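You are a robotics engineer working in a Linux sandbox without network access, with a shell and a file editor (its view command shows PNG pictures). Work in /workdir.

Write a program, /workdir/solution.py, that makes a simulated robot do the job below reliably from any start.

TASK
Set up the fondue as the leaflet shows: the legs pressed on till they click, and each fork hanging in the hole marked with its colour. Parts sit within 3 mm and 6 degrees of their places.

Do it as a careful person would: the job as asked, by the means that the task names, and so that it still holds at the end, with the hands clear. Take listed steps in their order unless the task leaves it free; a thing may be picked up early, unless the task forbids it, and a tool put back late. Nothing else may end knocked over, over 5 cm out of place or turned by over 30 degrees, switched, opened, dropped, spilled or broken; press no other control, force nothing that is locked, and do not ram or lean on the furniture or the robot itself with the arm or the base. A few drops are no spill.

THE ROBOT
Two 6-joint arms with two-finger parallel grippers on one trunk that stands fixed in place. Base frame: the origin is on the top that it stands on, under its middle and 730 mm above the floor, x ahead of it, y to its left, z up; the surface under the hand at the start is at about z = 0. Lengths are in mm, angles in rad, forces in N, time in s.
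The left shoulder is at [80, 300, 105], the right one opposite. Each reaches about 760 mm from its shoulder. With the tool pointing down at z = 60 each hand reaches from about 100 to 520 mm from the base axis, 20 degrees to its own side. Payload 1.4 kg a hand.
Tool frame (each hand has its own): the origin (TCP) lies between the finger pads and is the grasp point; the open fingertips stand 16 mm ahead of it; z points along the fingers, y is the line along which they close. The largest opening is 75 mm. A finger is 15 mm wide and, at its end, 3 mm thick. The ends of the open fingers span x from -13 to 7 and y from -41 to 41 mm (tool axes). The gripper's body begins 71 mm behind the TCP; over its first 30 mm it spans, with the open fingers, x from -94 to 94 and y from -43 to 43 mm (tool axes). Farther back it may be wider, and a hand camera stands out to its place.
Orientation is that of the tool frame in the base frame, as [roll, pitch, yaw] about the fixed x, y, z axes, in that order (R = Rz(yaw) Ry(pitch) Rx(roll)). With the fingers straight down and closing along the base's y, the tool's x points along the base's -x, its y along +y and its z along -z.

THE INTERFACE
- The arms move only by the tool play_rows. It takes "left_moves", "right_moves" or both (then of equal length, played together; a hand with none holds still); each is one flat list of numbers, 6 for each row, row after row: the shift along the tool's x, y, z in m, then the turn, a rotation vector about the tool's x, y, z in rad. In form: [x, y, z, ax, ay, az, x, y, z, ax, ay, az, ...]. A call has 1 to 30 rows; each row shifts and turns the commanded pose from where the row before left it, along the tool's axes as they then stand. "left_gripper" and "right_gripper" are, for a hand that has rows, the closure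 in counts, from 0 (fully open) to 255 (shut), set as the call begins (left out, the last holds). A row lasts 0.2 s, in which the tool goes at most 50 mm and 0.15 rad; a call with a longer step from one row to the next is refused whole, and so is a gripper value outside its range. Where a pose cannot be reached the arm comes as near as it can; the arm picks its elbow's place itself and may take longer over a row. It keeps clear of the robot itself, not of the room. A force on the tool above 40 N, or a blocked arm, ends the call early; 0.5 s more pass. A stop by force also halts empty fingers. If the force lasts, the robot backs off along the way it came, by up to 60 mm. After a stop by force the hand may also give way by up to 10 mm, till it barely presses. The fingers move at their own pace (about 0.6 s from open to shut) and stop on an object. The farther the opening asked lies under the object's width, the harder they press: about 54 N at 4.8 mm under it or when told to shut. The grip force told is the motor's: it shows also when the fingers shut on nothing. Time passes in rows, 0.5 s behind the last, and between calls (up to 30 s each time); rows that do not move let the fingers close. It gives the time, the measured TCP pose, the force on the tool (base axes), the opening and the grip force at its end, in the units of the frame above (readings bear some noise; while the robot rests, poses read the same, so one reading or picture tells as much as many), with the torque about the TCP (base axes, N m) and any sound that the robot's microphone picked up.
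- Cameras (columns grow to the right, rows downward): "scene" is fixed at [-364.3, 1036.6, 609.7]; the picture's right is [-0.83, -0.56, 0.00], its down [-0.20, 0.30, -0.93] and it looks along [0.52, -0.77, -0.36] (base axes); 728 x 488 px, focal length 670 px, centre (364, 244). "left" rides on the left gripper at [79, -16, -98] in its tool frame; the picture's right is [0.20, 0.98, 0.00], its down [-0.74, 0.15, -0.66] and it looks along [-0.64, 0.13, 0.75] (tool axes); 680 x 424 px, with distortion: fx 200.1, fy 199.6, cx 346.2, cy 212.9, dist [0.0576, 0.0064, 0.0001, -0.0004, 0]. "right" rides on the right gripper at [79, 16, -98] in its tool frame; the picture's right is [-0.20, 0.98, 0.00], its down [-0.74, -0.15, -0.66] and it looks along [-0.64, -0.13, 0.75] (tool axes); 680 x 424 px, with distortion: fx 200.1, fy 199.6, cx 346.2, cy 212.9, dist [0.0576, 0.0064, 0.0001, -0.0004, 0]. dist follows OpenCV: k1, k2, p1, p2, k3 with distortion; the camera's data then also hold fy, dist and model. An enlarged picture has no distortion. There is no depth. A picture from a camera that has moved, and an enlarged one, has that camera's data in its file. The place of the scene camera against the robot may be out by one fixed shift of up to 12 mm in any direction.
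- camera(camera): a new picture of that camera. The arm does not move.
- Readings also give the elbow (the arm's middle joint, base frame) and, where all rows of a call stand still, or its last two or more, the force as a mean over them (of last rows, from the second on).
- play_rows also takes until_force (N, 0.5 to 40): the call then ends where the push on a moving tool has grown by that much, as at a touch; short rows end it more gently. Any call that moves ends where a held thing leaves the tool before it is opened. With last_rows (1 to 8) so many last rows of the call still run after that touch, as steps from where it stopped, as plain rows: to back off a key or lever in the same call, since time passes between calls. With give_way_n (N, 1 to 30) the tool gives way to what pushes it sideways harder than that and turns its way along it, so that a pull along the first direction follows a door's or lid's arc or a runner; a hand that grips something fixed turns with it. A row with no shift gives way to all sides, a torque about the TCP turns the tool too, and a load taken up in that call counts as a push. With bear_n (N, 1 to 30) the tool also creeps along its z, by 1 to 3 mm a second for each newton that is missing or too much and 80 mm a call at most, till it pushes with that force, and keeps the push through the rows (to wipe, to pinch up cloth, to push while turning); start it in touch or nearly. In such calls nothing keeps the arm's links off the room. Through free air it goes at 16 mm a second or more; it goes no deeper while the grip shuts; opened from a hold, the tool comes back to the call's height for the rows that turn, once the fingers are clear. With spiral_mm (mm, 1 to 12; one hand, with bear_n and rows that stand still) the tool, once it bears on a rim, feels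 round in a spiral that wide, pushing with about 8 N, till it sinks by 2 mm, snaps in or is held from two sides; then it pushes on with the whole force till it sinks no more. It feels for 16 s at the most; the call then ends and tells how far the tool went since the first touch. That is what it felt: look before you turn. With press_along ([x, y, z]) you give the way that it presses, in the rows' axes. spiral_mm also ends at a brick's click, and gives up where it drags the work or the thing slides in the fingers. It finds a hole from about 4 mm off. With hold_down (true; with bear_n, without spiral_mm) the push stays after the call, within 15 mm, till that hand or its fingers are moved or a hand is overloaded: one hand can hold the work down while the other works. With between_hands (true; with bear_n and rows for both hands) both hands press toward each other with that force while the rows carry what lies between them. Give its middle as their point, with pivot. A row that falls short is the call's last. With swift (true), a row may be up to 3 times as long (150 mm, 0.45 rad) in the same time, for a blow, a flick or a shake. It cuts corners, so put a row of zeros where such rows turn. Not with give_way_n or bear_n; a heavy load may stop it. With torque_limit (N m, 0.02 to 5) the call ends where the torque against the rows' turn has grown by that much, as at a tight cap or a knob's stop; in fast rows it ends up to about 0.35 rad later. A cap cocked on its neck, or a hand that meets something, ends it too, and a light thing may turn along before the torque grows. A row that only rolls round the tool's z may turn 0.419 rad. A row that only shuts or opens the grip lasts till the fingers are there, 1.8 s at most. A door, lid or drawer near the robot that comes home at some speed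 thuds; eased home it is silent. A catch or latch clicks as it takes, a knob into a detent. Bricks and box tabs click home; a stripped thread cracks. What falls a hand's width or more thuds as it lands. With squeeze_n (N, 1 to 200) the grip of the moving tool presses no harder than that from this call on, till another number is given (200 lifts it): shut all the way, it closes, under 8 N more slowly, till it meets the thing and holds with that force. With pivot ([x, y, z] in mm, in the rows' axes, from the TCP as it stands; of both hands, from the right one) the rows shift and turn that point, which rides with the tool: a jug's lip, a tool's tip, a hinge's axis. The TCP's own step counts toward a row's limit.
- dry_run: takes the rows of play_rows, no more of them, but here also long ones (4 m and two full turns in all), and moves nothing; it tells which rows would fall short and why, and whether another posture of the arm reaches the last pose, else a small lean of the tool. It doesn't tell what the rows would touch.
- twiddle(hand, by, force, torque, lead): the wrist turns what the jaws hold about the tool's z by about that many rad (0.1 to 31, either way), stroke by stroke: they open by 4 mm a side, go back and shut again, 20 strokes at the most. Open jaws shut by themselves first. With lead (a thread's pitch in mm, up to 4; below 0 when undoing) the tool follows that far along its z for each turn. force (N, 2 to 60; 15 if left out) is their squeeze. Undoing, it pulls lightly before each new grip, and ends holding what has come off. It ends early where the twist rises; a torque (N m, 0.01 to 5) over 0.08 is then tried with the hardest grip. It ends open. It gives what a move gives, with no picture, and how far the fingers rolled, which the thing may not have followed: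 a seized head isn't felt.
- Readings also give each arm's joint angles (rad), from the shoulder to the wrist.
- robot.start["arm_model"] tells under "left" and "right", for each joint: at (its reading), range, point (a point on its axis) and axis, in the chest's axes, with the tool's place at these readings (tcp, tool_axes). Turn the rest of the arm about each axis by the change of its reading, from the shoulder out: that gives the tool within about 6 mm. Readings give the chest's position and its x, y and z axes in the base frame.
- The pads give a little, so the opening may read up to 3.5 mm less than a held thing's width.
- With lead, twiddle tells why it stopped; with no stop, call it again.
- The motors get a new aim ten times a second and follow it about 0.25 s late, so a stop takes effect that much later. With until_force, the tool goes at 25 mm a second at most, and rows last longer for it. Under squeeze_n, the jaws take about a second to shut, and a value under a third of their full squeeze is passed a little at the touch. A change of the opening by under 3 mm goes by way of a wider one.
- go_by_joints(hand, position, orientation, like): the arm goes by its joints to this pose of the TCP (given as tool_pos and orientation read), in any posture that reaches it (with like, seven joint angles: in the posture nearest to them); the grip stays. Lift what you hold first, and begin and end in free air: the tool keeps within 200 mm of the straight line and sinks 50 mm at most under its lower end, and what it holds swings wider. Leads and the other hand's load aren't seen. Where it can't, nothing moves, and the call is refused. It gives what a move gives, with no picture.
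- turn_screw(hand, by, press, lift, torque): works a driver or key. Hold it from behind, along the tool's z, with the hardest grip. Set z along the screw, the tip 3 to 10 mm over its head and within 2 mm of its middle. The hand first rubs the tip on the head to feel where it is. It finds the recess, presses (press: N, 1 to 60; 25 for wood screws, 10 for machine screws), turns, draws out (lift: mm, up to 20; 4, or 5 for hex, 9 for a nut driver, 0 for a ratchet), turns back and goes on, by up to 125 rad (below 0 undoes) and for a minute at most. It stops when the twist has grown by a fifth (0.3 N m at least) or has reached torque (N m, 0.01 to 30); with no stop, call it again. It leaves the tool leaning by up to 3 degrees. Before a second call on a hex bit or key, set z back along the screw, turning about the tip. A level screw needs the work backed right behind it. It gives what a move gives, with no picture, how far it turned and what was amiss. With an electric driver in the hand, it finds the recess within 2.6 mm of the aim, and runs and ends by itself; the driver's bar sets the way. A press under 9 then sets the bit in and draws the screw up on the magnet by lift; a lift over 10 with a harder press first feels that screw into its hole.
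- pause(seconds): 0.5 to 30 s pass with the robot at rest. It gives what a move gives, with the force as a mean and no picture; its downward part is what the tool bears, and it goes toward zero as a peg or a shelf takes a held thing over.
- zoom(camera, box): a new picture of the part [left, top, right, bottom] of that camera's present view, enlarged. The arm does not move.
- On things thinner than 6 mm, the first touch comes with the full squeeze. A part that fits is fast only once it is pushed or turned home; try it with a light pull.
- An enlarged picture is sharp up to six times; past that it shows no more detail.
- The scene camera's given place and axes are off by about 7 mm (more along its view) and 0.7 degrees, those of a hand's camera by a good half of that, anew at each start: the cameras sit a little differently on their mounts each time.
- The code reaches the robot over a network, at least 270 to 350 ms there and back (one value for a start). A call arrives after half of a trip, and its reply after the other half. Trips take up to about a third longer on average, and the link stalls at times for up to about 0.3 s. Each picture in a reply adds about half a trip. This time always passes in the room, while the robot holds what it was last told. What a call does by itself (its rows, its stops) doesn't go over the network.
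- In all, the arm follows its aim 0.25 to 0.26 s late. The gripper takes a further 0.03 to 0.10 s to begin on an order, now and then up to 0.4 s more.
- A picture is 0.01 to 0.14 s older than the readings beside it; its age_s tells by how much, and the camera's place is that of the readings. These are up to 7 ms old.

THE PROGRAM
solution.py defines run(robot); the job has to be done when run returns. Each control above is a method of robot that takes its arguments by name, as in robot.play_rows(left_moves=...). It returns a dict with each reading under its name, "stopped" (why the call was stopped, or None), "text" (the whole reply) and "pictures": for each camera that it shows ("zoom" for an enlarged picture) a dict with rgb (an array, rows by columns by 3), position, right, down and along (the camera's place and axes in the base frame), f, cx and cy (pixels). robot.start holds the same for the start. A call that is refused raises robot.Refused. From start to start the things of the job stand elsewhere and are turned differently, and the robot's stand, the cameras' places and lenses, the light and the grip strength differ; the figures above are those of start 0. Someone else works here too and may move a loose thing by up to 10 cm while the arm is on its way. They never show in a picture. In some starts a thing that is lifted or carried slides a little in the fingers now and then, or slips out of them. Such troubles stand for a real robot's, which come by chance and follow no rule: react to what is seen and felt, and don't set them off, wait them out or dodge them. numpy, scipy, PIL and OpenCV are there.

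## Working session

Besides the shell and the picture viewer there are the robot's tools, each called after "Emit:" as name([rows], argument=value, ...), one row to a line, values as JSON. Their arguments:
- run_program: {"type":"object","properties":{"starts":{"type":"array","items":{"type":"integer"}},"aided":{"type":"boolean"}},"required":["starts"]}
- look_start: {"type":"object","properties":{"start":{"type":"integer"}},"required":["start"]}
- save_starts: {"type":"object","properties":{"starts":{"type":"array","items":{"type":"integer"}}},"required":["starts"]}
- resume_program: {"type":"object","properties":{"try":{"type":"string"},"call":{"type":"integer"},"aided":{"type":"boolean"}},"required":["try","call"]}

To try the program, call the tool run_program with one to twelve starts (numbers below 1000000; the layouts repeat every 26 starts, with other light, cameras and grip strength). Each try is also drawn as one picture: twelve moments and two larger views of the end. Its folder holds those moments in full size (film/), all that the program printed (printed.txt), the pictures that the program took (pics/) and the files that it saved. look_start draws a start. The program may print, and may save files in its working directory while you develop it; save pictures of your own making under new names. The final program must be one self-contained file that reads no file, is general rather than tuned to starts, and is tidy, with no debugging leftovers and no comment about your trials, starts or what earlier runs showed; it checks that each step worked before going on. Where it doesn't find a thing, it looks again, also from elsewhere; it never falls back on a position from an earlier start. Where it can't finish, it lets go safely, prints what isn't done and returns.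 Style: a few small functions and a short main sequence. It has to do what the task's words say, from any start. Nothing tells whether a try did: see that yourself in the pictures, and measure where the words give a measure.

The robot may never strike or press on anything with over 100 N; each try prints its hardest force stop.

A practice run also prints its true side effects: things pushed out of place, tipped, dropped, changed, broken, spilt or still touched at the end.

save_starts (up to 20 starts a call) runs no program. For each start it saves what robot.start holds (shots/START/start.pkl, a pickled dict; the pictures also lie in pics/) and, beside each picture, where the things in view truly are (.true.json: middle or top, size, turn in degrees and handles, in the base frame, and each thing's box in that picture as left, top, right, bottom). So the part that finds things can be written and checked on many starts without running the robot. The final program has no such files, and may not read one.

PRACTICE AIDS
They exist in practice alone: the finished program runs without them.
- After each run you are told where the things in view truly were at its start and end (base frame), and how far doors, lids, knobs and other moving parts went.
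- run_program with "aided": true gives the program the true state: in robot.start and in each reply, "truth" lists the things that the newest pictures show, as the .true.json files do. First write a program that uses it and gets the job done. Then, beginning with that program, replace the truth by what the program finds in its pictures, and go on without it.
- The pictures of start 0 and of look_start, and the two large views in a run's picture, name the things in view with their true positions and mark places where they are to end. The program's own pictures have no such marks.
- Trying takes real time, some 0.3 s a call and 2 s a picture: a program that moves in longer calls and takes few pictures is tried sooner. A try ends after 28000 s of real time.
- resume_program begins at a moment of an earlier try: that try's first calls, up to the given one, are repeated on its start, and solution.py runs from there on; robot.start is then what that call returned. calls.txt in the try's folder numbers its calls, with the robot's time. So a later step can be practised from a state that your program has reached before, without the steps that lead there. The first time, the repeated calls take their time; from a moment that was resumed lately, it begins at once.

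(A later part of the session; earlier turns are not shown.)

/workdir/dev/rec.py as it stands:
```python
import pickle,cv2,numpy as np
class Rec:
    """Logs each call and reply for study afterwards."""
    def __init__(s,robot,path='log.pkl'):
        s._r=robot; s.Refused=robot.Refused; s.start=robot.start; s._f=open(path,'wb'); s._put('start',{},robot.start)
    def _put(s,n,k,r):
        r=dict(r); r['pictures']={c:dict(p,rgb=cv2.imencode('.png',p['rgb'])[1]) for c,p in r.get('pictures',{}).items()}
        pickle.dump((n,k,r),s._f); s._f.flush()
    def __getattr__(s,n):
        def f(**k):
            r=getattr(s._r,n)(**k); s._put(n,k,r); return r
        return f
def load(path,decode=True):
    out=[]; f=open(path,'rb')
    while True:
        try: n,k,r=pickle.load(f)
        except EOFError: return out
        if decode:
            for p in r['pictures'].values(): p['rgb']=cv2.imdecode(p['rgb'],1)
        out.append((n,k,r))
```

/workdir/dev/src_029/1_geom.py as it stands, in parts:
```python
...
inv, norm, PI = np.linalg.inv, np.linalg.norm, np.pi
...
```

View /workdir/dev/v.png

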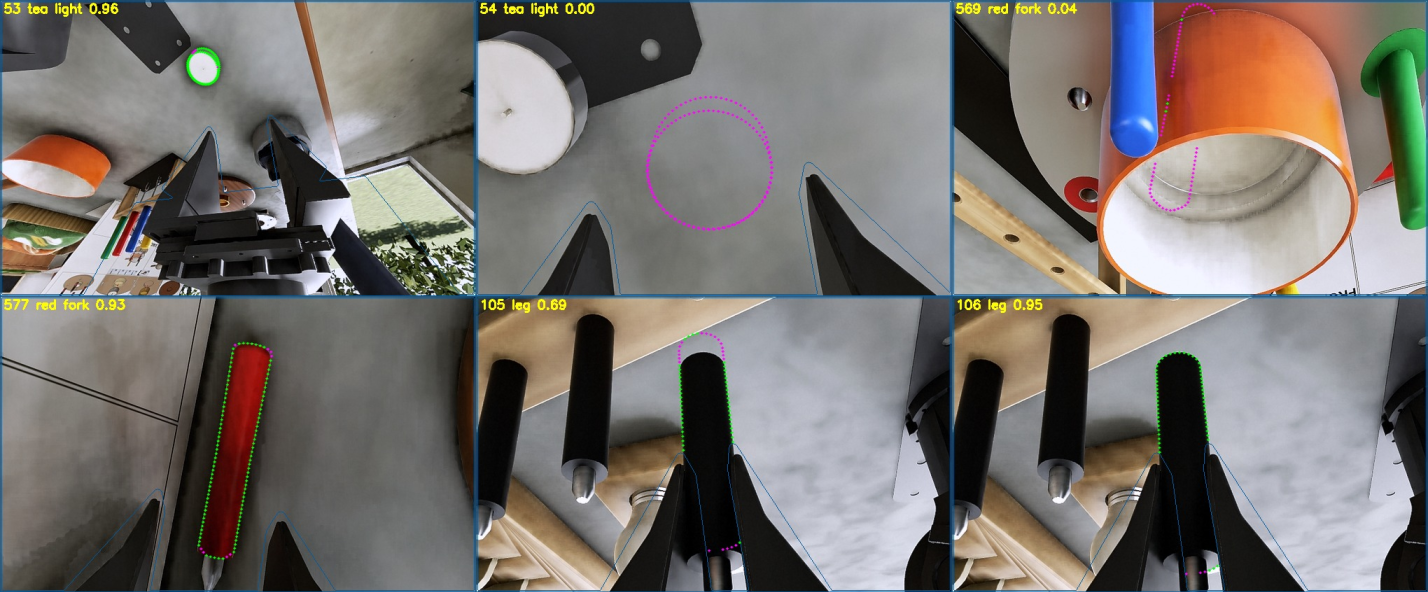

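```bash
cd /workdir/dev; cat > t34.py <<'E'
import sys,glob,numpy as np
from rec import load
from scipy.spatial.transform import Rotation as R
np.set_printoptions(precision=1,suppress=True)
for r in sorted(sum(([x[:-8] for x in glob.glob('../runs/'+a+'*/log.pkl')] for a in sys.argv[1:]),[])):
    L=load(r+'/log.pkl',False); prev=None; held=None
    for i,(n,k,rep) in enumerate(L):
        if n!='play_rows': continue
        s='left' if 'left_moves' in k else 'right'
        if s+'_gripper' in k: held=s if k[s+'_gripper']==255 else None; prev=None
        if held!=s or rep[s+'_opening']<1: continue
        p=np.array(rep[s+'_tool_pos']); M=R.from_euler('xyz',rep[s+'_orientation']).as_matrix()
        T=[t for t in rep.get('truth') or [] if t['name'] in('fondue leg','fondue fork','tea light','burner cup')]
        if not T: prev=None; continue
        t=min(T,key=lambda t:np.linalg.norm((t['centre']-p)*[1,1,.2]))
        if np.linalg.norm((t['centre']-p)*[1,1,.2])>30: prev=None; continue
        rel=M.T@(t['centre']-p)
        if prev and prev[0]==t['name'] and np.linalg.norm(rel-prev[1])>3.3+.035*np.linalg.norm(p-prev[2]):
            print(r[8:],i,t['name'],'tool',rel-prev[1],'base',M@(rel-prev[1]),'moved',np.round(p-prev[2]),'tilt',prev[3],t['tilt'])
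        prev=t['name'],rel,p,t['tilt']
E
python3 t34.py 026 027 028 029 031 | cut -c1-150
```

```text
026_start53 325 fondue leg tool [ 1.7 -3.3  3.5] base [-3.2 -1.8 -3.6] moved [2. 2. 3.] tilt 0 0
026_start53 328 fondue leg tool [ -1.2  -1.  -10. ] base [-0.9  0.1 10.1] moved [  0.   0. -10.] tilt 0 0
026_start53 336 fondue leg tool [ 2.2 -1.  -3.5] base [-2.7  1.4  3. ] moved [ 2. -1. -3.] tilt 0 0
026_start53 340 fondue leg tool [ 2.1  0.6 15.1] base [  0.9  -0.8 -15.2] moved [-1.  1. 15.] tilt 0 0
026_start53 347 fondue leg tool [-1.2  0.6 -9.5] base [0.1 1.2 9.5] moved [ -0.  -1. -10.] tilt 0 0
026_start53 350 fondue leg tool [ -3.6   0.7 -10.3] base [ 1.8 -0.1 10.8] moved [ -2.   0. -11.] tilt 0 0
026_start53 351 fondue leg tool [-0.6 -0.7 -3.5] base [-0.4 -0.3  3.6] moved [ 0.  0. -4.] tilt 0 0
026_start53 407 fondue leg tool [-2.5 -1.7 -6.6] base [ 0.6 -2.   7. ] moved [-0.  1. -7.] tilt 0 0
026_start57 311 fondue leg tool [ 4.7 -1.1 -2.6] base [-3.7  3.5  2. ] moved [ 4. -3. -2.] tilt 0 0
026_start57 312 fondue leg tool [0.9 4.5 2.5] base [ 3.5  2.9 -2.6] moved [-3. -2.  2.] tilt 0 0
026_start57 313 fondue leg tool [2.  2.  2.6] base [ 0.7  2.4 -2.8] moved [-1. -2.  3.] tilt 0 0
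026_start59 332 fondue leg tool [-2.8 -0.7 -3.3] base [ 1.2 -2.2  3.6] moved [-0.  1. -4.] tilt 0 0
026_start59 333 fondue leg tool [0.4 4.2 0.6] base [ 2.6  3.3 -0.7] moved [-2. -2.  0.] tilt 0 0
026_start59 337 fondue leg tool [-1.   1.8 -8.6] base [1.1 1.5 8.7] moved [-1. -1. -9.] tilt 0 0
026_start59 340 fondue leg tool [ -2.4   0.  -10.3] base [ 0.7 -0.7 10.5] moved [ -1.   1. -10.] tilt 0 0
026_start60 321 fondue leg tool [ 1.4  1.3 -4.7] base [-0.7  2.4  4.4] moved [ 1. -3. -4.] tilt 0 0
026_start60 322 fondue leg tool [-0.4  3.   2.9] base [ 2.7  1.5 -2.8] moved [-2. -1.  3.] tilt 0 0
026_start60 326 fondue leg tool [-3.2  0.9 -7.8] base [ 1.9 -0.6  8.2] moved [-2.  1. -8.] tilt 0 0
026_start60 331 fondue leg tool [-3.4  0.8 -8.9] base [ 1.9 -0.5  9.4] moved [-2.  0. -9.] tilt 0 0
026_start60 332 fondue leg tool [-0.3  0.1 -4.2] base [-0.2  0.4  4.2] moved [ 0. -0. -4.] tilt 0 0
026_start61 107 burner cup tool [ 6.2  4.3 -1.2] base [-4.1  5.8 -2.9] moved [  1. -86.  74.] tilt 9 13
026_start61 223 fondue leg tool [ 6.9 14.7 -1.8] base [ 6.3 15.   0.1] moved [  17. -358.  -12.] tilt 0 1
026_start61 365 fondue leg tool [3.3 4.9 1.3] base [ 1.   5.7 -1.9] moved [-0. -4.  2.] tilt 0 0
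026_start61 368 fondue leg tool [-2.1  1.6 -8.5] base [1.4 1.  8.7] moved [-2. -0. -9.] tilt 0 0
026_start61 375 fondue leg tool [-4.   0.3 -9.4] base [ 1.8 -1.1 10. ] moved [ -2.   1. -10.] tilt 0 0
026_start61 419 fondue leg tool [-3.5 -2.9 -6.7] base [1.4 2.3 7.6] moved [-1. -1. -8.] tilt 0 0
026_start62 116 tea light tool [ 12.6 -10.7   0.1] base [  3.6 -15.2  -5.4] moved [ -6. 330. 165.] tilt 0 13
026_start62 185 fondue leg tool [1.4 0.3 8.2] base [-0.7  0.2 -8.3] moved [ 1. -0. 44.] tilt 0 1
026_start62 188 fondue leg tool [  2.4 -17.5  -1.8] base [-14.2 -10.6   0.8] moved [  49. -334.  -11.] tilt 1 2
026_start62 216 fondue leg tool [ 5.6 -0.7 -5.5] base [-5.4  4.1  4. ] moved [ 12. -12.  -8.] tilt 3 14
026_start62 217 fondue leg tool [ 6.5 -0.2 -2.2] base [-5.   4.7  0.2] moved [ 10. -10.  -5.] tilt 14 30
026_start62 218 fondue leg tool [ 1.7  0.8 -3.2] base [-1.3  2.3  2.6] moved [-0. -0. -7.] tilt 30 37
026_start62 219 fondue leg tool [-3.4 -0.5 -2.4] base [ 1.4 -2.3  3.2] moved [-1.  1. -4.] tilt 37 38
026_start62 235 tea light tool [-1.  -2.4 -2.8] base [-1.2 -2.1  3. ] moved [ 2.  2. -3.] tilt 0 0
026_start62 247 fondue leg tool [-12.3  11.    0.6] base [ -1.6 -16.4   0.6] moved [46. -2. 32.] tilt 56 95
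026_start62 253 fondue leg tool [15.7 -7.1 -1.5] base [-16.    0.1  -6.5] moved [ -43.    5. -126.] tilt 95 49
026_start62 273 fondue leg tool [-10.5   9.1   6.4] base [  9.4 -11.9   1.6] moved [44. -6. 37.] tilt 37 37
026_start63 186 fondue leg tool [ -7.7 -13.5  -0.4] base [ -1.9 -15.3   1.7] moved [-101. -323.  -11.] tilt 0 1
026_start63 298 fondue leg tool [-1.6 -0.1 -4.3] base [ 0.8 -0.8  4.5] moved [-0.  0. -4.] tilt 0 0
026_start63 299 fondue leg tool [2.2 4.  1.3] base [ 1.3  4.3 -1.7] moved [-1. -3.  1.] tilt 0 0
026_start63 302 fondue leg tool [-2.4  1.2 -8.1] base [2.  0.1 8.3] moved [-2.  0. -8.] tilt 0 0
026_start63 311 fondue leg tool [-2.5 -0.2 -9.6] base [ 1.  -0.7  9.9] moved [ -1.   1. -10.] tilt 0 0
026_start63 312 fondue leg tool [-0.   0.6 -4. ] base [0.2 0.9 4. ] moved [-0. -1. -4.] tilt 0 0
026_start64 194 fondue leg tool [ -5.5 -18.1  -0.1] base [-11.9 -14.7  -0.2] moved [  19. -309.   15.] tilt 0 5
026_start64 325 fondue leg tool [2.8 3.1 1.3] base [ 0.3  4.  -1.6] moved [ 0. -3.  1.] tilt 0 0
026_start64 328 fondue leg tool [-0.5  1.3 -9.2] base [0.5 1.4 9.2] moved [-1. -1. -9.] tilt 0 0
026_start64 332 fondue leg tool [-2.5  1.1 -9. ] base [ 1.9 -0.2  9.2] moved [-2.  0. -9.] tilt 0 0
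026_start66 324 fondue leg tool [ 5.8 -0.9 -0.8] base [-4.7  3.6  0.3] moved [ 4. -4. -0.] tilt 0 0
026_start66 325 fondue leg tool [-0.5 -5.5  1.5] base [-3.6 -4.2 -1.6] moved [3. 4. 2.] tilt 0 0
026_start66 328 fondue leg tool [ 2.  -1.1 -7. ] base [-2.9  1.   6.8] moved [ 2. -1. -7.] tilt 0 0
026_start66 331 fondue leg tool [ -4.2   1.9 -11. ] base [ 3.3 -1.2 11.4] moved [ -3.   1. -11.] tilt 0 0
026_start75 114 tea light tool [ 5.5 16.3 -4.2] base [-8.7 14.8  4.6] moved [ 36. 333.  79.] tilt 0 4
026_start75 167 fondue leg tool [-3.   0.6 -3.1] base [1.6 1.5 3.8] moved [-2. -1. -4.] tilt 2 2
026_start75 169 fondue leg tool [ 7.2 -1.9  3.6] base [-4.3 -4.3 -5.6] moved [4. 4. 6.] tilt 2 2
026_start75 331 fondue leg tool [ 1.2  0.3 -5.2] base [-1.5 -1.   5.1] moved [ 2.  1. -5.] tilt 0 0
026_start75 332 fondue leg tool [-2.9 -5.2  1.9] base [ 5.7 -1.8 -1.8] moved [-4.  1.  2.] tilt 0 0
026_start75 335 fondue leg tool [  0.6  -0.7 -10.1] base [-0.5 -2.   9.9] moved [  0.   2. -10.] tilt 0 0
026_start75 344 fondue leg tool [-2.5 -1.  -9.3] base [ 2.2 -0.1  9.5] moved [ -2.   0. -10.] tilt 0 0
026_start75 349 fondue leg tool [ 1.6 -1.3 21.6] base [  0.7   0.3 -21.7] moved [-0. -0. 22.] tilt 0 0
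026_start75 353 fondue leg tool [3.2 2.1 0.6] base [-3.7 -0.5 -0.8] moved [3. 0. 1.] tilt 0 0
026_start75 356 fondue leg tool [ -3.7  -0.5 -11.9] base [ 2.5  0.8 12.2] moved [ -2.  -1. -12.] tilt 0 0
026_start75 364 fondue leg tool [ 2.   0.2 14.1] base [ -0.7   0.8 -14.2] moved [ 1. -1. 14.] tilt 0 0
026_start75 371 fondue leg tool [ -0.5   1.1 -11.9] base [-1.2 -0.2 11.9] moved [  1.   0. -12.] tilt 0 0
026_start75 377 fondue leg tool [-4.3  0.2 -9.7] base [ 2.5  1.8 10.2] moved [ -2.  -2. -10.] tilt 0 0
026_start75 382 fondue leg tool [ 2.6 -1.2 22.1] base [  0.6   0.3 -22.3] moved [-1. -0. 22.] tilt 0 0
026_start75 389 fondue leg tool [ 1.2  0.9 -9.7] base [-2.3 -1.3  9.5] moved [  2.   1. -10.] tilt 0 0
026_start75 390 fondue leg tool [-2.9 -0.5 -2.3] base [2.4 1.2 2.7] moved [-2. -1. -3.] tilt 0 0
026_start75 408 fondue leg tool [-4.   0.3 -9.5] base [2.2 1.6 9.9] moved [ -2.  -1. -10.] tilt 0 0
026_start75 413 fondue leg tool [ 2.6 -1.3 20.1] base [  0.4   0.  -20.3] moved [-0.  0. 20.] tilt 0 0
026_start75 420 fondue leg tool [ -1.2   0.1 -11.2] base [ 0.  -0.7 11.3] moved [  0.   0. -11.] tilt 0 0
026_start75 423 fondue leg tool [ -3.8  -1.8 -10.2] base [ 3.4 -0.2 10.5] moved [ -3.   0. -10.] tilt 0 0
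026_start75 428 fondue leg tool [ 2.  -0.9 20.1] base [  0.6   0.7 -20.2] moved [-0. -1. 20.] tilt 0 0
026_start75 435 fondue leg tool [ -1.2   1.6 -11.7] base [-1.   0.4 11.8] moved [  1.  -0. -12.] tilt 0 0
026_start75 446 fondue leg tool [ 2.9  0.1 12. ] base [ -1.    0.  -12.3] moved [ 1. -0. 12.] tilt 0 0
026_start75 449 fondue leg tool [-3.5 -1.6  0.8] base [ 3.7  1.1 -0.3] moved [-3. -1.  0.] tilt 0 0
026_start75 453 fondue leg tool [ -2.1   1.1 -12.1] base [-0.3  0.3 12.3] moved [ -0.  -1. -12.] tilt 0 0
026_start75 465 fondue leg tool [ -4.6  -1.1 -10.1] base [ 3.3  0.5 10.7] moved [ -3.  -0. -11.] tilt 0 0
027_start100 362 fondue leg tool [ 4.3 -1.2 -2.6] base [-4.4  1.9  2.1] moved [ 4. -2. -2.] tilt 0 0
027_start100 363 fondue leg tool [-1.   3.6  1.4] base [ 3.1  2.2 -1.4] moved [-2. -1.  1.] tilt 0 0
027_start100 367 fondue leg tool [-1.8  0.3 -6. ] base [ 1.  -0.1  6.1] moved [-1.  1. -6.] tilt 0 0
027_start100 383 fondue leg tool [-0.9 -0.1 -8.8] base [-0.1  0.5  8.8] moved [ 0. -0. -9.] tilt 0 0
027_start100 384 fondue leg tool [-0.5 -0.2 -4.4] base [-0.2  0.1  4.4] moved [ 0. -0. -4.] tilt 0 0
027_start102 353 fondue leg tool [ 2.7 -1.6 -1.8] base [-3.2  1.   1.4] moved [ 3. -2. -1.] tilt 0 0
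027_start102 354 fondue leg tool [1.  4.3 1.9] base [ 2.6  3.5 -2.1] moved [-2. -2.  2.] tilt 0 0
027_start102 357 fondue leg tool [ 0.5  0.3 -7.8] base [-0.8  1.5  7.6] moved [ 0. -1. -8.] tilt 0 0
027_start102 372 fondue leg tool [-2.1 -0.8 -9.7] base [-0.  -0.9  9.9] moved [ -0.   1. -10.] tilt 0 0
027_start102 373 fondue leg tool [-0.   1.  -5.3] base [0.2 1.3 5.2] moved [-0. -1. -5.] tilt 0 0
027_start102 578 fondue fork tool [ 17.4   0.4 -21.4] base [-20.9  17.9   1.7] moved [ 21. -17. -20.] tilt 4 8
027_start103 79 burner cup tool [  9.6 -19.7   6.4] base [  3.1 -18.3 -13.4] moved [143. 274. 142.] tilt 0 35
027_start103 80 burner cup tool [-17.8  -1.9  -6.1] base [18.2 -2.3  4.4] moved [ -51.   79. -144.] tilt 35 1
027_start103 124 tea light tool [ 10.8 -11.    2.7] base [  0.  -14.2  -6.6] moved [ 37. 144. 157.] tilt 0 16
027_start103 222 fondue leg tool [ 6.4 16.5  0.8] base [ 9.4 14.7 -2.8] moved [-132. -351.   -5.] tilt 0 2
027_start103 373 fondue leg tool [4.4 3.9 2. ] base [ 0.1  5.5 -2.9] moved [ 0. -4.  3.] tilt 0 0
027_start103 376 fondue leg tool [-0.6  3.3 -5.4] base [2.  2.7 5.3] moved [-2. -2. -5.] tilt 0 0
027_start103 391 fondue leg tool [ -3.5   1.8 -10.4] base [ 2.1  0.6 10.9] moved [ -2.  -0. -11.] tilt 0 0
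027_start103 392 fondue leg tool [-0.2 -0.  -5.9] base [-0.8  0.9  5.8] moved [ 1. -1. -6.] tilt 0 0
027_start103 473 fondue fork tool [11.1 -3.9 -3.2] base [ -0.8 -12.   -2.1] moved [-108.  170.   10.] tilt 0 0
027_start103 732 fondue fork tool [  0.5 -12.2  -0.6] base [ 8.  -9.3  0.2] moved [-58.  87.   8.] tilt 0 0
027_start82 178 fondue leg tool [-2.5 16.1 -1. ] base [ 7.2 14.6  0.2] moved [  93. -338.   42.] tilt 1 7
027_start82 223 fondue leg tool [-3.1 18.8 -0.9] base [11.4 15.3  0.2] moved [ -32. -363.    7.] tilt 1 3
027_start82 269 fondue leg tool [-1.3 19.5 -0.6] base [14.5 13.1 -1. ] moved [ -87. -433.   29.] tilt 1 3
027_start82 363 fondue leg tool [-1.3  3.7  1.8] base [ 3.7  1.5 -1.7] moved [-3. -1.  2.] tilt 0 0
027_start82 364 fondue leg tool [ 3.1 -0.7  1.3] base [-2.5  1.3 -1.9] moved [ 2. -1.  2.] tilt 0 0
027_start82 367 fondue leg tool [-2.8  1.  -7.9] base [1.7 0.4 8.3] moved [-2. -0. -8.] tilt 0 0
027_start82 381 fondue leg tool [-1.7 -0.9 -9. ] base [-0.6  0.1  9.2] moved [ 0.  0. -9.] tilt 0 0
027_start82 382 fondue leg tool [-0.7  0.4 -5.2] base [0.1 0.9 5.2] moved [ 0. -1. -5.] tilt 0 0
027_start82 607 fondue fork tool [ 6.8  0.6 -7.7] base [-9.   4.9  0.9] moved [  3.   2. -20.] tilt 3 3
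027_start82 608 fondue fork tool [ 3.7  1.2 -3.3] base [-4.   3.1 -0.4] moved [ 7. -4.  0.] tilt 3 2
027_start82 609 fondue fork tool [ 4.4 -1.2  1.6] base [-2.5 -0.8 -4.1] moved [ 2. -0.  4.] tilt 2 3
027_start91 175 fondue leg tool [ -5.3 -20.9   1. ] base [ -6.4 -20.6  -0. ] moved [  60. -296.  -14.] tilt 0 1
027_start91 244 fondue leg tool [ -8.  -24.1   0.6] base [ -9.  -23.7   0.7] moved [ -73. -302.  -10.] tilt 1 1
027_start91 288 fondue leg tool [-11.2 -24.3   5. ] base [-13.1 -23.9  -0.9] moved [-125. -408.  -14.] tilt 0 1
027_start91 334 fondue leg tool [ -5.1 -20.6   2.4] base [ -7.1 -20.1   0.3] moved [ -40. -400.    8.] tilt 1 3
027_start91 424 fondue leg tool [-0.8  1.3 -9.3] base [1.5 0.8 9.3] moved [-1. -1. -9.] tilt 0 0
027_start91 425 fondue leg tool [ 0.1 -0.9 -4.4] base [-0.7 -0.3  4.4] moved [ 1.  0. -4.] tilt 0 0
027_start91 456 fondue leg tool [ 3.2 -1.9 -1.9] base [-0.2 -4.1  0.7] moved [ 0.  3. -0.] tilt 0 0
027_start91 475 fondue leg tool [-2.1  0.3 -9.6] base [-0.3 -1.3  9.7] moved [ -0.   1. -10.] tilt 0 0
027_start91 476 fondue leg tool [-1.9  1.6 -5.8] base [-1.1  0.5  6.2] moved [ 1. -1. -6.] tilt 0 0
027_start93 316 fondue leg tool [ 1.6 -0.3  8.5] base [ 0.  -0.2 -8.7] moved [ 1.  0. 48.] tilt 1 0
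027_start93 419 fondue leg tool [ 5.4  1.5 -1.1] base [-3.   4.8 -0. ] moved [ 3. -5.  0.] tilt 0 0
027_start93 429 fondue leg tool [ 0.7 -2.2  3. ] base [-1.6 -1.6 -3. ] moved [3. 2. 3.] tilt 0 0
027_start93 435 fondue leg tool [-3.3  1.3 -0.1] base [ 3.3 -1.1  0.7] moved [-3.  1. -1.] tilt 0 0
027_start93 441 fondue leg tool [ -0.6  -0.2 -10.8] base [-0.8  1.3 10.7] moved [  1.  -1. -11.] tilt 0 0
027_start93 442 fondue leg tool [-2.2  0.2 -4.2] base [ 1.4 -0.5  4.5] moved [-1.  1. -4.] tilt 0 0
027_start93 1009 fondue fork tool [ 16.9   1.1 -19.5] base [-8.  24.6 -0.1] moved [  7. -22. -21.] tilt 4 6
027_start94 177 fondue leg tool [ 6.  20.9  1.1] base [ 6.2 20.9 -1.8] moved [  79. -336.   -8.] tilt 1 1
027_start94 244 fondue leg tool [ 7.2 19.6  0.6] base [ 9.1 18.6 -1.8] moved [ -64. -344.   -6.] tilt 0 2
027_start94 291 fondue leg tool [ 7.4 21.8  1.8] base [ 7.2 21.5 -4. ] moved [ -81. -410.   34.] tilt 0 5
027_start94 339 fondue leg tool [ 7.6 18.9  1.5] base [ 8.5 18.1 -3.9] moved [ -46. -445.    3.] tilt 1 2
027_start94 386 fondue leg tool [-1.9  2.1 -2.5] base [2.3 0.4 2.9] moved [-2. -1. -3.] tilt 0 0
027_start94 390 fondue leg tool [ 1.2  1.4 -4.3] base [-0.7  2.4  4. ] moved [ 0. -1. -4.] tilt 0 0
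027_start94 409 fondue leg tool [-2.4  1.5 -8.9] base [1.4 0.6 9.2] moved [-1. -0. -9.] tilt 0 0
027_start94 410 fondue leg tool [-1.2 -0.3 -5.2] base [-0.2 -0.4  5.3] moved [ 0.  0. -5.] tilt 0 0
027_start94 646 fondue fork tool [-3.   8.9  2.7] base [ 9.2  3.1 -0.3] moved [-84. 126.  62.] tilt 0 15
027_start94 671 fondue fork tool [ -0.  -13.7  -2.7] base [-13.9  -0.3   1.2] moved [ 4.  4. -0.] tilt 3 1
027_start94 717 fondue fork tool [ 3.8 -1.1  0.1] base [-0.9  2.3 -3.1] moved [-1. -4.  4.] tilt 21 22
027_start95 377 fondue leg tool [-1.3  0.5 -4.4] base [ 0.7 -0.1  4.5] moved [ 0.  0. -5.] tilt 0 0
027_start95 378 fondue leg tool [1.9 3.9 0.7] base [ 1.7  4.  -1. ] moved [-1. -3.  1.] tilt 0 0
027_start95 381 fondue leg tool [-1.4  0.6 -8.7] base [0.4 0.5 8.8] moved [-1. -0. -9.] tilt 0 0
027_start95 383 fondue leg tool [ 2.9 -1.4  2.2] base [-2.7  0.8 -2.7] moved [ 2. -1.  3.] tilt 0 0
027_start95 399 fondue leg tool [-1.7 -0.1 -8.7] base [ 0.  -0.2  8.8] moved [-0.  0. -9.] tilt 0 0
027_start95 400 fondue leg tool [-1.1 -0.3 -6.1] base [-0.2 -0.2  6.2] moved [ 0.  0. -6.] tilt 0 0
027_start95 538 fondue leg tool [ 3.3  1.9 -1.1] base [-3.  -2.6 -0.3] moved [2. 2. 0.] tilt 0 0
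027_start95 539 fondue leg tool [ 6.6 -1.9 -0.9] base [-0.5 -6.5 -2.2] moved [0. 5. 2.] tilt 0 0
027_start95 540 fondue leg tool [2.7 0.9 2.2] base [-1.5 -1.  -3.1] moved [1. 0. 3.] tilt 0 0
027_start95 559 fondue leg tool [-2.9  0.7 -6.5] base [-0.4 -0.4  7.1] moved [ 0.  0. -7.] tilt 0 0
027_start96 79 burner cup tool [ 3.5  9.5 -1.3] base [3.8 9.5 0.1] moved [-170.  -80.    6.] tilt 1 1
< truncated lines 148-247 >
...e [ 4.7 19.8 -1.7] moved [  76. -330.  -12.] tilt 0 0
028_start120 224 fondue leg tool [ 8.7 19.8  1.2] base [ 8.3 19.8 -2.7] moved [ -63. -345.   -5.] tilt 0 3
028_start120 271 fondue leg tool [ 7.4 22.6  1.6] base [ 8.  22.2 -3.3] moved [ -92. -427.    7.] tilt 0 2
028_start120 319 fondue leg tool [ 7.9 17.5  0.9] base [ 7.  17.6 -3.5] moved [ -41. -430.    3.] tilt 0 1
028_start120 370 fondue leg tool [ 5.  -1.4 -1. ] base [-4.5  2.7 -0.2] moved [ 4. -3.  0.] tilt 0 0
028_start120 375 fondue leg tool [ 0.4  1.4 -7.4] base [-0.6  2.2  7.2] moved [ 0. -2. -7.] tilt 0 0
028_start120 383 fondue leg tool [-0.2  0.7  6.6] base [ 1.7 -0.7 -6.3] moved [-1.  2.  6.] tilt 0 0
028_start120 384 fondue leg tool [ 3.9 -0.5 -0.1] base [-3.   2.5 -0.9] moved [ 2. -2.  1.] tilt 0 0
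028_start120 385 fondue leg tool [-3.6  0.   1.5] base [ 2.7 -2.8 -0.6] moved [-2.  3.  1.] tilt 0 0
028_start120 392 fondue leg tool [-2.2  1.5 -9.9] base [ 0.8  1.  10.2] moved [ -1.  -1. -10.] tilt 0 0
028_start120 393 fondue leg tool [-2.2 -0.2 -5. ] base [ 0.5 -0.9  5.4] moved [-0.  1. -5.] tilt 0 0
028_start120 769 fondue fork tool [ 9.  11.   1.3] base [ 6.7 11.2 -5.8] moved [-139. -122.   31.] tilt 4 5
028_start120 780 fondue fork tool [ -7.7 -12.9  -0.8] base [ -8.  -11.9   4.5] moved [161. 159.  11.] tilt 1 2
028_start120 865 fondue fork tool [ 8.3 12.1  1.1] base [ 8.9 10.5 -5.4] moved [-162. -157.    6.] tilt 3 1
028_start120 959 fondue fork tool [10.8  9.6  0.3] base [ 7.7 11.1 -5.3] moved [-150. -144.   21.] tilt 3 3
028_start127 125 tea light tool [ 5.2 15.7 -4.8] base [-7.4 15.1  3.9] moved [ 66. 336.  86.] tilt 0 7
028_start127 225 fondue leg tool [15.7  2.7  0.3] base [-2.3 14.1 -7. ] moved [   1. -338.   -9.] tilt 0 2
028_start127 401 fondue leg tool [-3.3  3.3 -3.8] base [0.2 4.4 4.1] moved [ 0. -4. -4.] tilt 0 0
028_start127 402 fondue leg tool [ 2.6 -3.   3.5] base [ 0.2 -3.7 -3.8] moved [0. 3. 4.] tilt 0 0
028_start127 405 fondue leg tool [-0.2 -0.8 -7.5] base [ 0.2 -1.1  7.5] moved [-1.  1. -8.] tilt 0 0
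028_start127 421 fondue leg tool [-2.   0.9 -9.7] base [0.3 1.2 9.9] moved [ -0.  -1. -10.] tilt 0 0
028_start127 422 fondue leg tool [ 0.   0.7 -5.2] base [-0.8  0.   5.2] moved [ 1. -0. -5.] tilt 0 0
028_start127 474 fondue leg tool [-0.9  1.6 -4.7] base [-1.   1.4  4.7] moved [ 1. -2. -5.] tilt 0 0
028_start127 500 fondue fork tool [ 0.3 19.8 -0.8] base [-4.6 19.3  0.4] moved [-129.  168.   10.] tilt 0 2
028_start127 555 fondue fork tool [-3.9 14.3 -4.8] base [-4.5 12.6  8.1] moved [-89. 192. 121.] tilt 0 24
028_start127 556 fondue fork tool [6.9 3.6 3.2] base [-4.7  3.2 -6.2] moved [ -41.   35. -105.] tilt 24 2
028_start127 656 fondue fork tool [-0.5  7.9 -0.9] base [-0.4  7.9  1. ] moved [-97.  81.  10.] tilt 0 0
029_start108 178 fondue leg tool [-2.7 17.3 -0.5] base [ 7.9 15.6 -0.3] moved [  93. -343.   46.] tilt 1 8
029_start108 225 fondue leg tool [-4.1 21.1 -0.4] base [13.4 16.7 -0.5] moved [ -58. -374.   -9.] tilt 1 2
029_start108 272 fondue leg tool [-2.7 17.8 -1. ] base [12.6 12.9 -0.3] moved [ -76. -413.   30.] tilt 1 3
029_start108 371 fondue leg tool [-2.   0.4 -4.5] base [ 1.2 -0.3  4.8] moved [-0. -0. -5.] tilt 0 0
029_start108 372 fondue leg tool [2.4 2.8 1.1] base [ 0.4  3.4 -1.8] moved [-0. -2.  2.] tilt 0 0
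029_start108 376 fondue leg tool [-0.3  1.4 -7.9] base [0.2 2.4 7.7] moved [-0. -2. -8.] tilt 0 0
029_start108 391 fondue leg tool [-1.8 -0.4 -9.5] base [-0.2  0.5  9.7] moved [ -0.  -0. -10.] tilt 0 0
029_start108 392 fondue leg tool [-1.2 -0.7 -4.2] base [-0.2 -0.5  4.4] moved [ 0.  0. -4.] tilt 0 0
029_start109 440 fondue leg tool [-1.6  0.9 -6.3] base [ 1.2 -0.2  6.4] moved [-1. -0. -6.] tilt 0 0
029_start109 441 fondue leg tool [0.3 4.3 0.2] base [ 3.4  2.6 -0.3] moved [-3. -2.  0.] tilt 0 0
029_start112 450 fondue leg tool [-0.9  1.2 -4.7] base [0.8 0.8 4.8] moved [-0. -2. -5.] tilt 0 0
029_start112 451 fondue leg tool [3.1 4.1 3.1] base [ 1.1  4.7 -3.6] moved [-1. -3.  3.] tilt 0 0
029_start112 454 fondue leg tool [-3.   0.9 -9.5] base [ 1.6 -0.1  9.9] moved [ -1.   0. -10.] tilt 0 0
029_start112 471 fondue leg tool [-3.1  1.3 -9.7] base [ 1.9  0.2 10.1] moved [ -2.   0. -10.] tilt 0 0
029_start112 472 fondue leg tool [-0.6 -1.1 -3.9] base [-0.8 -0.7  4. ] moved [ 1.  1. -4.] tilt 0 0
029_start114 125 tea light tool [  6.3 -14.5   1.5] base [  2.5 -14.5  -6.2] moved [ -6. 268. 214.] tilt 0 17
029_start114 221 fondue leg tool [  1.8 -13.6  -3.4] base [-10.4  -9.5   1.1] moved [  73. -286.   54.] tilt 0 12
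029_start114 364 fondue leg tool [-1.9 -0.2 -4.8] base [ 0.6 -1.3  4.9] moved [-0.  0. -5.] tilt 0 0
029_start114 365 fondue leg tool [1.3 5.8 0.6] base [ 3.3  5.  -0.6] moved [-2. -4.  0.] tilt 0 0
029_start114 368 fondue leg tool [-1.6  1.  -7.4] base [1.1 0.  7.5] moved [-1.  0. -8.] tilt 0 0
029_start114 384 fondue leg tool [-2.2  1.3 -9.1] base [1.4 0.1 9.4] moved [-1.  0. -9.] tilt 0 0
029_start114 385 fondue leg tool [-1.4  0.5 -4.9] base [ 0.8 -0.3  5.1] moved [-1.  0. -5.] tilt 0 0
029_start114 625 fondue fork tool [ 2.3 -6.  -0.1] base [ 4.3 -4.6 -1.2] moved [-43.  65.  13.] tilt 0 1
029_start115 246 fondue leg tool [ -7.3 -13.5  -0.3] base [ -2.4 -15.1   1.7] moved [ -99. -322.  -10.] tilt 1 2
029_start115 388 fondue leg tool [ 2.7 -1.3 -3.5] base [-3.1  1.3  3.1] moved [ 3. -1. -3.] tilt 0 0
029_start115 389 fondue leg tool [-0.2  7.2  1.2] base [ 5.3  4.8 -1.4] moved [-4. -4.  1.] tilt 0 0
029_start115 392 fondue leg tool [-0.1  1.3 -8.8] base [0.4 1.8 8.7] moved [-1. -2. -9.] tilt 0 0
029_start115 407 fondue leg tool [-1.8 -0.1 -9.2] base [ 0.6 -0.2  9.4] moved [-0.  0. -9.] tilt 0 0
029_start115 408 fondue leg tool [-1.1 -0.  -5.4] base [ 0.4 -0.1  5.5] moved [-0.  0. -6.] tilt 0 0
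029_start116 259 fondue leg tool [ -2.8 -16.4   1. ] base [ -7.5 -14.9  -0.7] moved [  22. -317.  -12.] tilt 0 2
029_start116 435 fondue leg tool [ 1.7  2.  -5.3] base [-0.3  3.1  5.1] moved [ 1. -3. -5.] tilt 0 0
029_start116 643 fondue fork tool [-11.3   8.3  -7.2] base [-2.4  5.8 14.4] moved [-41. 298. 163.] tilt 1 36
029_start117 181 fondue leg tool [ -4.7 -19.8   0.7] base [ -6.4 -19.3   0.1] moved [  61. -297.  -15.] tilt 0 1
029_start117 233 fondue leg tool [ -7.6 -22.1   2. ] base [ -8.  -22.1  -0.7] moved [ -76. -301.  -14.] tilt 0 0
029_start117 285 fondue leg tool [ -8.1 -23.3  -2.6] base [ -8.5 -22.2   7.2] moved [  -5. -397.   28.] tilt 1 16
029_start117 286 fondue leg tool [-1.9 -2.8  6.8] base [ 0.1 -4.7 -6. ] moved [-114.  -15.  -39.] tilt 16 2
029_start117 335 fondue leg tool [ -7.4 -23.4   3.7] base [ -9.1 -23.1  -0.9] moved [ -77. -434.  -10.] tilt 1 1
029_start117 390 fondue leg tool [ 1.8 -1.8 -5.3] base [-2.5  0.5  5.3] moved [ 2.  0. -6.] tilt 0 0
029_start117 432 fondue leg tool [-0.4 -0.7 -4.5] base [-0.2 -0.5  4.6] moved [ 0.  0. -5.] tilt 0 0
029_start117 466 fondue leg tool [-2.1 -1.4 -3.4] base [1.9 0.  3.8] moved [-0.  1. -4.] tilt 0 0
029_start117 490 fondue leg tool [-3.4 -0.9 -7.5] base [ 1.7 -0.4  8.1] moved [-2.  0. -8.] tilt 0 0
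029_start119 132 tea light tool [ -5.2 -10.1   1.5] base [11.5 -0.1 -0.6] moved [ 86. 173.  17.] tilt 0 1
029_start119 393 fondue leg tool [-2.  -1.4 -5.4] base [-1.1 -0.9  5.8] moved [ 1.  0. -6.] tilt 0 0
029_start119 394 fondue leg tool [2.9 5.1 0.6] base [ 2.1  5.2 -1.7] moved [-2. -4.  2.] tilt 0 0
029_start119 399 fondue leg tool [-1.   1.7 -7.6] base [0.2 2.7 7.3] moved [ 0. -2. -7.] tilt 0 0
029_start119 414 fondue leg tool [-3.6  0.3 -8.5] base [0.6 0.5 9.2] moved [-1. -0. -9.] tilt 0 0
029_start119 415 fondue leg tool [-1.6  0.3 -4.4] base [0.2 0.5 4.6] moved [-0. -0. -5.] tilt 0 0
029_start119 498 fondue fork tool [ -2.2 -10.6   4. ] base [ 8.6 -7.  -3.2] moved [-128.  150.    9.] tilt 0 1
029_start120 181 fondue leg tool [ 6.4 20.6  1. ] base [ 5.5 20.8 -1.7] moved [  77. -333.  -10.] tilt 1 1
029_start120 251 fondue leg tool [ 8.5 20.   0.5] base [ 8.5 19.9 -2. ] moved [ -61. -347.   -6.] tilt 0 2
029_start120 322 fondue leg tool [ 7.  21.5  2.5] base [ 6.8 21.3 -4.4] moved [ -76. -406.   36.] tilt 0 6
029_start120 371 fondue leg tool [ 7.5 18.   1.3] base [ 7.5 17.9 -3. ] moved [ -21. -430.   21.] tilt 0 5
029_start120 462 fondue leg tool [-13.6  16.9 -23.6] base [16.4  4.8 27.1] moved [ -9.  -6. -28.] tilt 0 0
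029_start120 463 fondue leg tool [-0.5  4.  -5. ] base [2.2 2.9 5.2] moved [-1. -3. -5.] tilt 0 0
029_start120 464 fondue leg tool [1.1 4.2 0. ] base [ 2.3  3.7 -0.1] moved [-2. -3.  0.] tilt 0 0
029_start120 467 fondue leg tool [-1.4  3.  -9.3] base [1.4 2.3 9.5] moved [ -1.  -2. -10.] tilt 0 0
029_start120 470 fondue leg tool [ 4.5 -0.7  1. ] base [-3.4  2.5 -2.1] moved [ 3. -2.  2.] tilt 0 0
029_start120 486 fondue leg tool [-3.1  0.9 -9.5] base [ 0.9 -0.2 10. ] moved [ -1.   0. -10.] tilt 0 0
029_start120 487 fondue leg tool [-1.1 -0.  -4.3] base [-0.1 -0.2  4.4] moved [-0.  0. -4.] tilt 0 0
029_start120 762 fondue fork tool [ -7.3 -13.5   0.4] base [ -8.6 -12.3   2.9] moved [156. 160.   6.] tilt 0 1
029_start121 391 fondue leg tool [-2.9  0.4 -5.6] base [ 1.7 -1.2  5.9] moved [-0.  1. -6.] tilt 0 0
029_start121 392 fondue leg tool [0.5 2.4 2.5] base [ 1.7  1.8 -2.5] moved [-2. -1.  2.] tilt 0 0
029_start121 397 fondue leg tool [-0.4  1.7 -9.1] base [0.5 2.1 9.1] moved [-0. -2. -9.] tilt 0 0
029_start121 414 fondue leg tool [-2.1  0.8 -9.5] base [0.9 0.3 9.7] moved [ -1.  -0. -10.] tilt 0 0
029_start121 415 fondue leg tool [-0.6 -0.4 -5.3] base [-0.4  0.   5.3] moved [ 0.  0. -5.] tilt 0 0
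031_start57 125 burner cup tool [-8.8  7.2 -6.1] base [-6.1 -8.2  7.9] moved [ 47. 105. 195.] tilt 1 26
031_start57 128 burner cup tool [ 12.5 -10.3   2.5] base [-15.4  -3.4  -4.6] moved [-84.   7. -16.] tilt 26 16
031_start57 129 burner cup tool [5.3 9.1 0.2] base [-9.6  2.9 -3.1] moved [ -4. -42.  19.] tilt 16 28
031_start57 408 fondue leg tool [ 2.9  2.8 -1.7] base [0.9 4.1 1.3] moved [-1. -4. -1.] tilt 0 0
031_start57 409 fondue leg tool [ 1.7 -3.7  1. ] base [-4.  -0.5 -1.2] moved [3. 0. 1.] tilt 0 0
031_start57 413 fondue leg tool [ 2.   0.8 -6.8] base [-0.7  2.9  6.4] moved [ 0. -2. -7.] tilt 0 0
031_start57 429 fondue leg tool [ -1.7   0.2 -10.5] base [ 0.5 -0.1 10.6] moved [ -0.   0. -11.] tilt 0 0
031_start57 430 fondue leg tool [-0.8 -0.1 -4.3] base [ 0.1 -0.2  4.3] moved [ 0.  0. -4.] tilt 0 0
031_start58 173 burner cup tool [ 3.7  4.9 -0.8] base [2.1 5.8 0.4] moved [ -0. -19. -11.] tilt 1 1
031_start61 151 burner cup tool [-0.1 12.5 -0.6] base [10.4  7.   0.5] moved [-11. -28.  -5.] tilt 7 1
031_start61 485 fondue leg tool [-2.2  3.  -4.4] base [3.  1.2 4.8] moved [-2. -2. -5.] tilt 0 0
031_start61 486 fondue leg tool [1.  5.1 1.9] base [ 3.   4.2 -2. ] moved [-2. -3.  2.] tilt 0 0
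031_start61 487 fondue leg tool [0.9 0.8 3.7] base [ 0.4  0.7 -3.8] moved [-1. -0.  4.] tilt 0 0
031_start61 557 fondue leg tool [  1.4   2.  -10. ] base [ 1.3 -4.7  9. ] moved [-2.  7. -9.] tilt 0 0
031_start61 559 fondue leg tool [2.6 5.7 3.2] base [-3.3 -4.8 -4. ] moved [2. 3. 4.] tilt 0 0
031_start61 564 fondue leg tool [-1.6  0.2 -8.6] base [ 0.5 -1.4  8.6] moved [-0.  0. -8.] tilt 0 0
031_start61 582 fondue leg tool [ -4.3  -1.3 -10.5] base [ 0.1  0.8 11.4] moved [ -0.  -1. -11.] tilt 0 0
031_start61 583 fondue leg tool [-1.7  0.  -7.1] base [ 0.2 -0.9  7.3] moved [-0.  0. -7.] tilt 0 0
031_start62 116 burner cup tool [ 9.2 -7.8 -5.2] base [-12.1   4.5   2.8] moved [114. 110.  56.] tilt 0 5
031_start62 214 fondue leg tool [  0.8 -12.   -5.4] base [-9.  -9.4  2.2] moved [ 138. -193.  114.] tilt 0 19
031_start62 261 fondue leg tool [  2.5 -16.1  -1.7] base [-13.2  -9.6   0.8] moved [  47. -334.  -12.] tilt 0 2
031_start62 410 fondue leg tool [ 1.4 -2.  -4.2] base [-2.8 -0.2  3.9] moved [ 3. -0. -4.] tilt 0 0
031_start62 411 fondue leg tool [-0.2  4.2  1.3] base [ 3.3  2.8 -1.1] moved [-2. -2.  1.] tilt 0 0
031_start63 255 fondue leg tool [ -7.7 -13.4  -0.8] base [ -2.  -15.2   2.3] moved [-100. -322.  -12.] tilt 0 2
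031_start63 395 fondue leg tool [ 0.  -0.5 -4. ] base [-0.6  0.1  4. ] moved [ 1. -0. -4.] tilt 0 0
031_start64 264 fondue leg tool [ -4.3 -16.8   0.8] base [ -8.5 -15.1  -0.1] moved [  24. -319.   -9.] tilt 0 2
031_start64 309 fondue leg tool [ -2.9 -17.2   0.5] base [-10.7 -13.8   0.3] moved [   1. -394.   12.] tilt 0 3
031_start64 405 fondue leg tool [ 0.4 -1.5 -4.5] base [-1.7 -0.6  4.5] moved [ 2. -0. -4.] tilt 0 0
031_start64 406 fondue leg tool [0.3 4.4 0.5] base [ 2.9  3.3 -0.5] moved [-2. -2.  0.] tilt 0 0
031_start64 410 fondue leg tool [ 1.2  0.1 -9.2] base [-1.6  1.7  9. ] moved [ 1. -2. -9.] tilt 0 0
031_start64 442 fondue leg tool [ 4.8  1.9 39.2] base [  5.2  -3.9 -39. ] moved [-5.  3. 39.] tilt 0 0
031_start64 445 fondue leg tool [ -4.9   0.6 -13.6] base [ 1.3 -0.4 14.4] moved [ -1.  -0. -14.] tilt 0 0
031_start64 446 fondue leg tool [ 0.2 -1.  -4.2] base [-1.6  0.4  4. ] moved [ 1. -1. -4.] tilt 0 0
031_start64 447 fondue leg tool [ 2.3 -3.9  1. ] base [-4.2 -1.1 -1.7] moved [3. 1. 2.] tilt 0 0
031_start64 451 fondue leg tool [-2.5  0.1 -7.8] base [ 0.1 -0.1  8.2] moved [-0.  0. -8.] tilt 0 0
031_start64 466 fondue leg tool [-2.1  0.5 -8.4] base [-0.1  0.6  8.6] moved [ 0. -0. -9.] tilt 0 0
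031_start64 467 fondue leg tool [-1.7 -0.1 -4.7] base [-0.  -0.3  5. ] moved [-0.  0. -5.] tilt 0 0
031_start66 446 fondue leg tool [ 4.1  1.2 -0.7] base [-2.1  3.8  0.3] moved [ 1. -4. -0.] tilt 0 0
031_start66 447 fondue leg tool [ 1.  -3.5  1.4] base [-3.1 -1.8 -1.5] moved [2. 1. 1.] tilt 0 0
031_start66 451 fondue leg tool [-0.5 -0.8 -5.4] base [-0.8 -0.7  5.4] moved [ 1. -1. -5.] tilt 0 0
031_start75 112 burner cup tool [ 3.7 11.6 -4.3] base [-8.9  8.9  2.9] moved [ 82. 190. 123.] tilt 1 14
031_start75 161 tea light tool [ 5.  16.9 -7.6] base [-9.2 15.8  5.8] moved [ 70. 337. 121.] tilt 0 16
031_start75 265 fondue leg tool [15.2  1.9 -0.1] base [-3.2 13.6 -6.1] moved [   3. -337.   -5.] tilt 0 1
031_start75 543 fondue fork tool [-19.3  15.5   1.6] base [-14.7  18.8   6.9] moved [-189.  191.   73.] tilt 0 23
031_start75 544 fondue fork tool [19.8  3.1 -1.8] base [-18.6  -1.1  -7.7] moved [ 60. -26. -64.] tilt 23 1
031_start82 217 fondue leg tool [-0.6 18.8  0. ] base [10.9 14.9 -3.5] moved [ -30. -365.   31.] tilt 0 8
031_start82 264 fondue leg tool [-1.2 19.7 -0.6] base [12.9 14.9 -0.4] moved [ -74. -401.   45.] tilt 0 7
031_start82 362 fondue leg tool [ 3.8 -1.5 -1.5] base [-3.9  1.7  0.8] moved [ 4. -2. -1.] tilt 0 0
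031_start82 363 fondue leg tool [3.2 2.4 1.7] base [-0.4  3.5 -2.5] moved [ 0. -2.  2.] tilt 0 0
031_start82 444 fondue leg tool [1.4 7.7 0.5] base [-5.   5.9 -1.4] moved [ 3. -4.  2.] tilt 0 0
031_start82 445 fondue leg tool [2.7 2.2 0.6] base [-3.2  0.5 -1.6] moved [2. 0. 2.] tilt 0 0
031_start82 448 fondue leg tool [-1.3  0.  -8.3] base [-1.5 -0.   8.3] moved [ 1.  0. -8.] tilt 0 0
031_start82 463 fondue leg tool [ -3.2  -0.4 -10.1] base [-0.3  0.5 10.6] moved [  0.  -0. -11.] tilt 0 0
031_start82 464 fondue leg tool [-1.7  0.3 -7.3] base [-1.1  0.6  7.4] moved [ 1. -0. -7.] tilt 0 0
```

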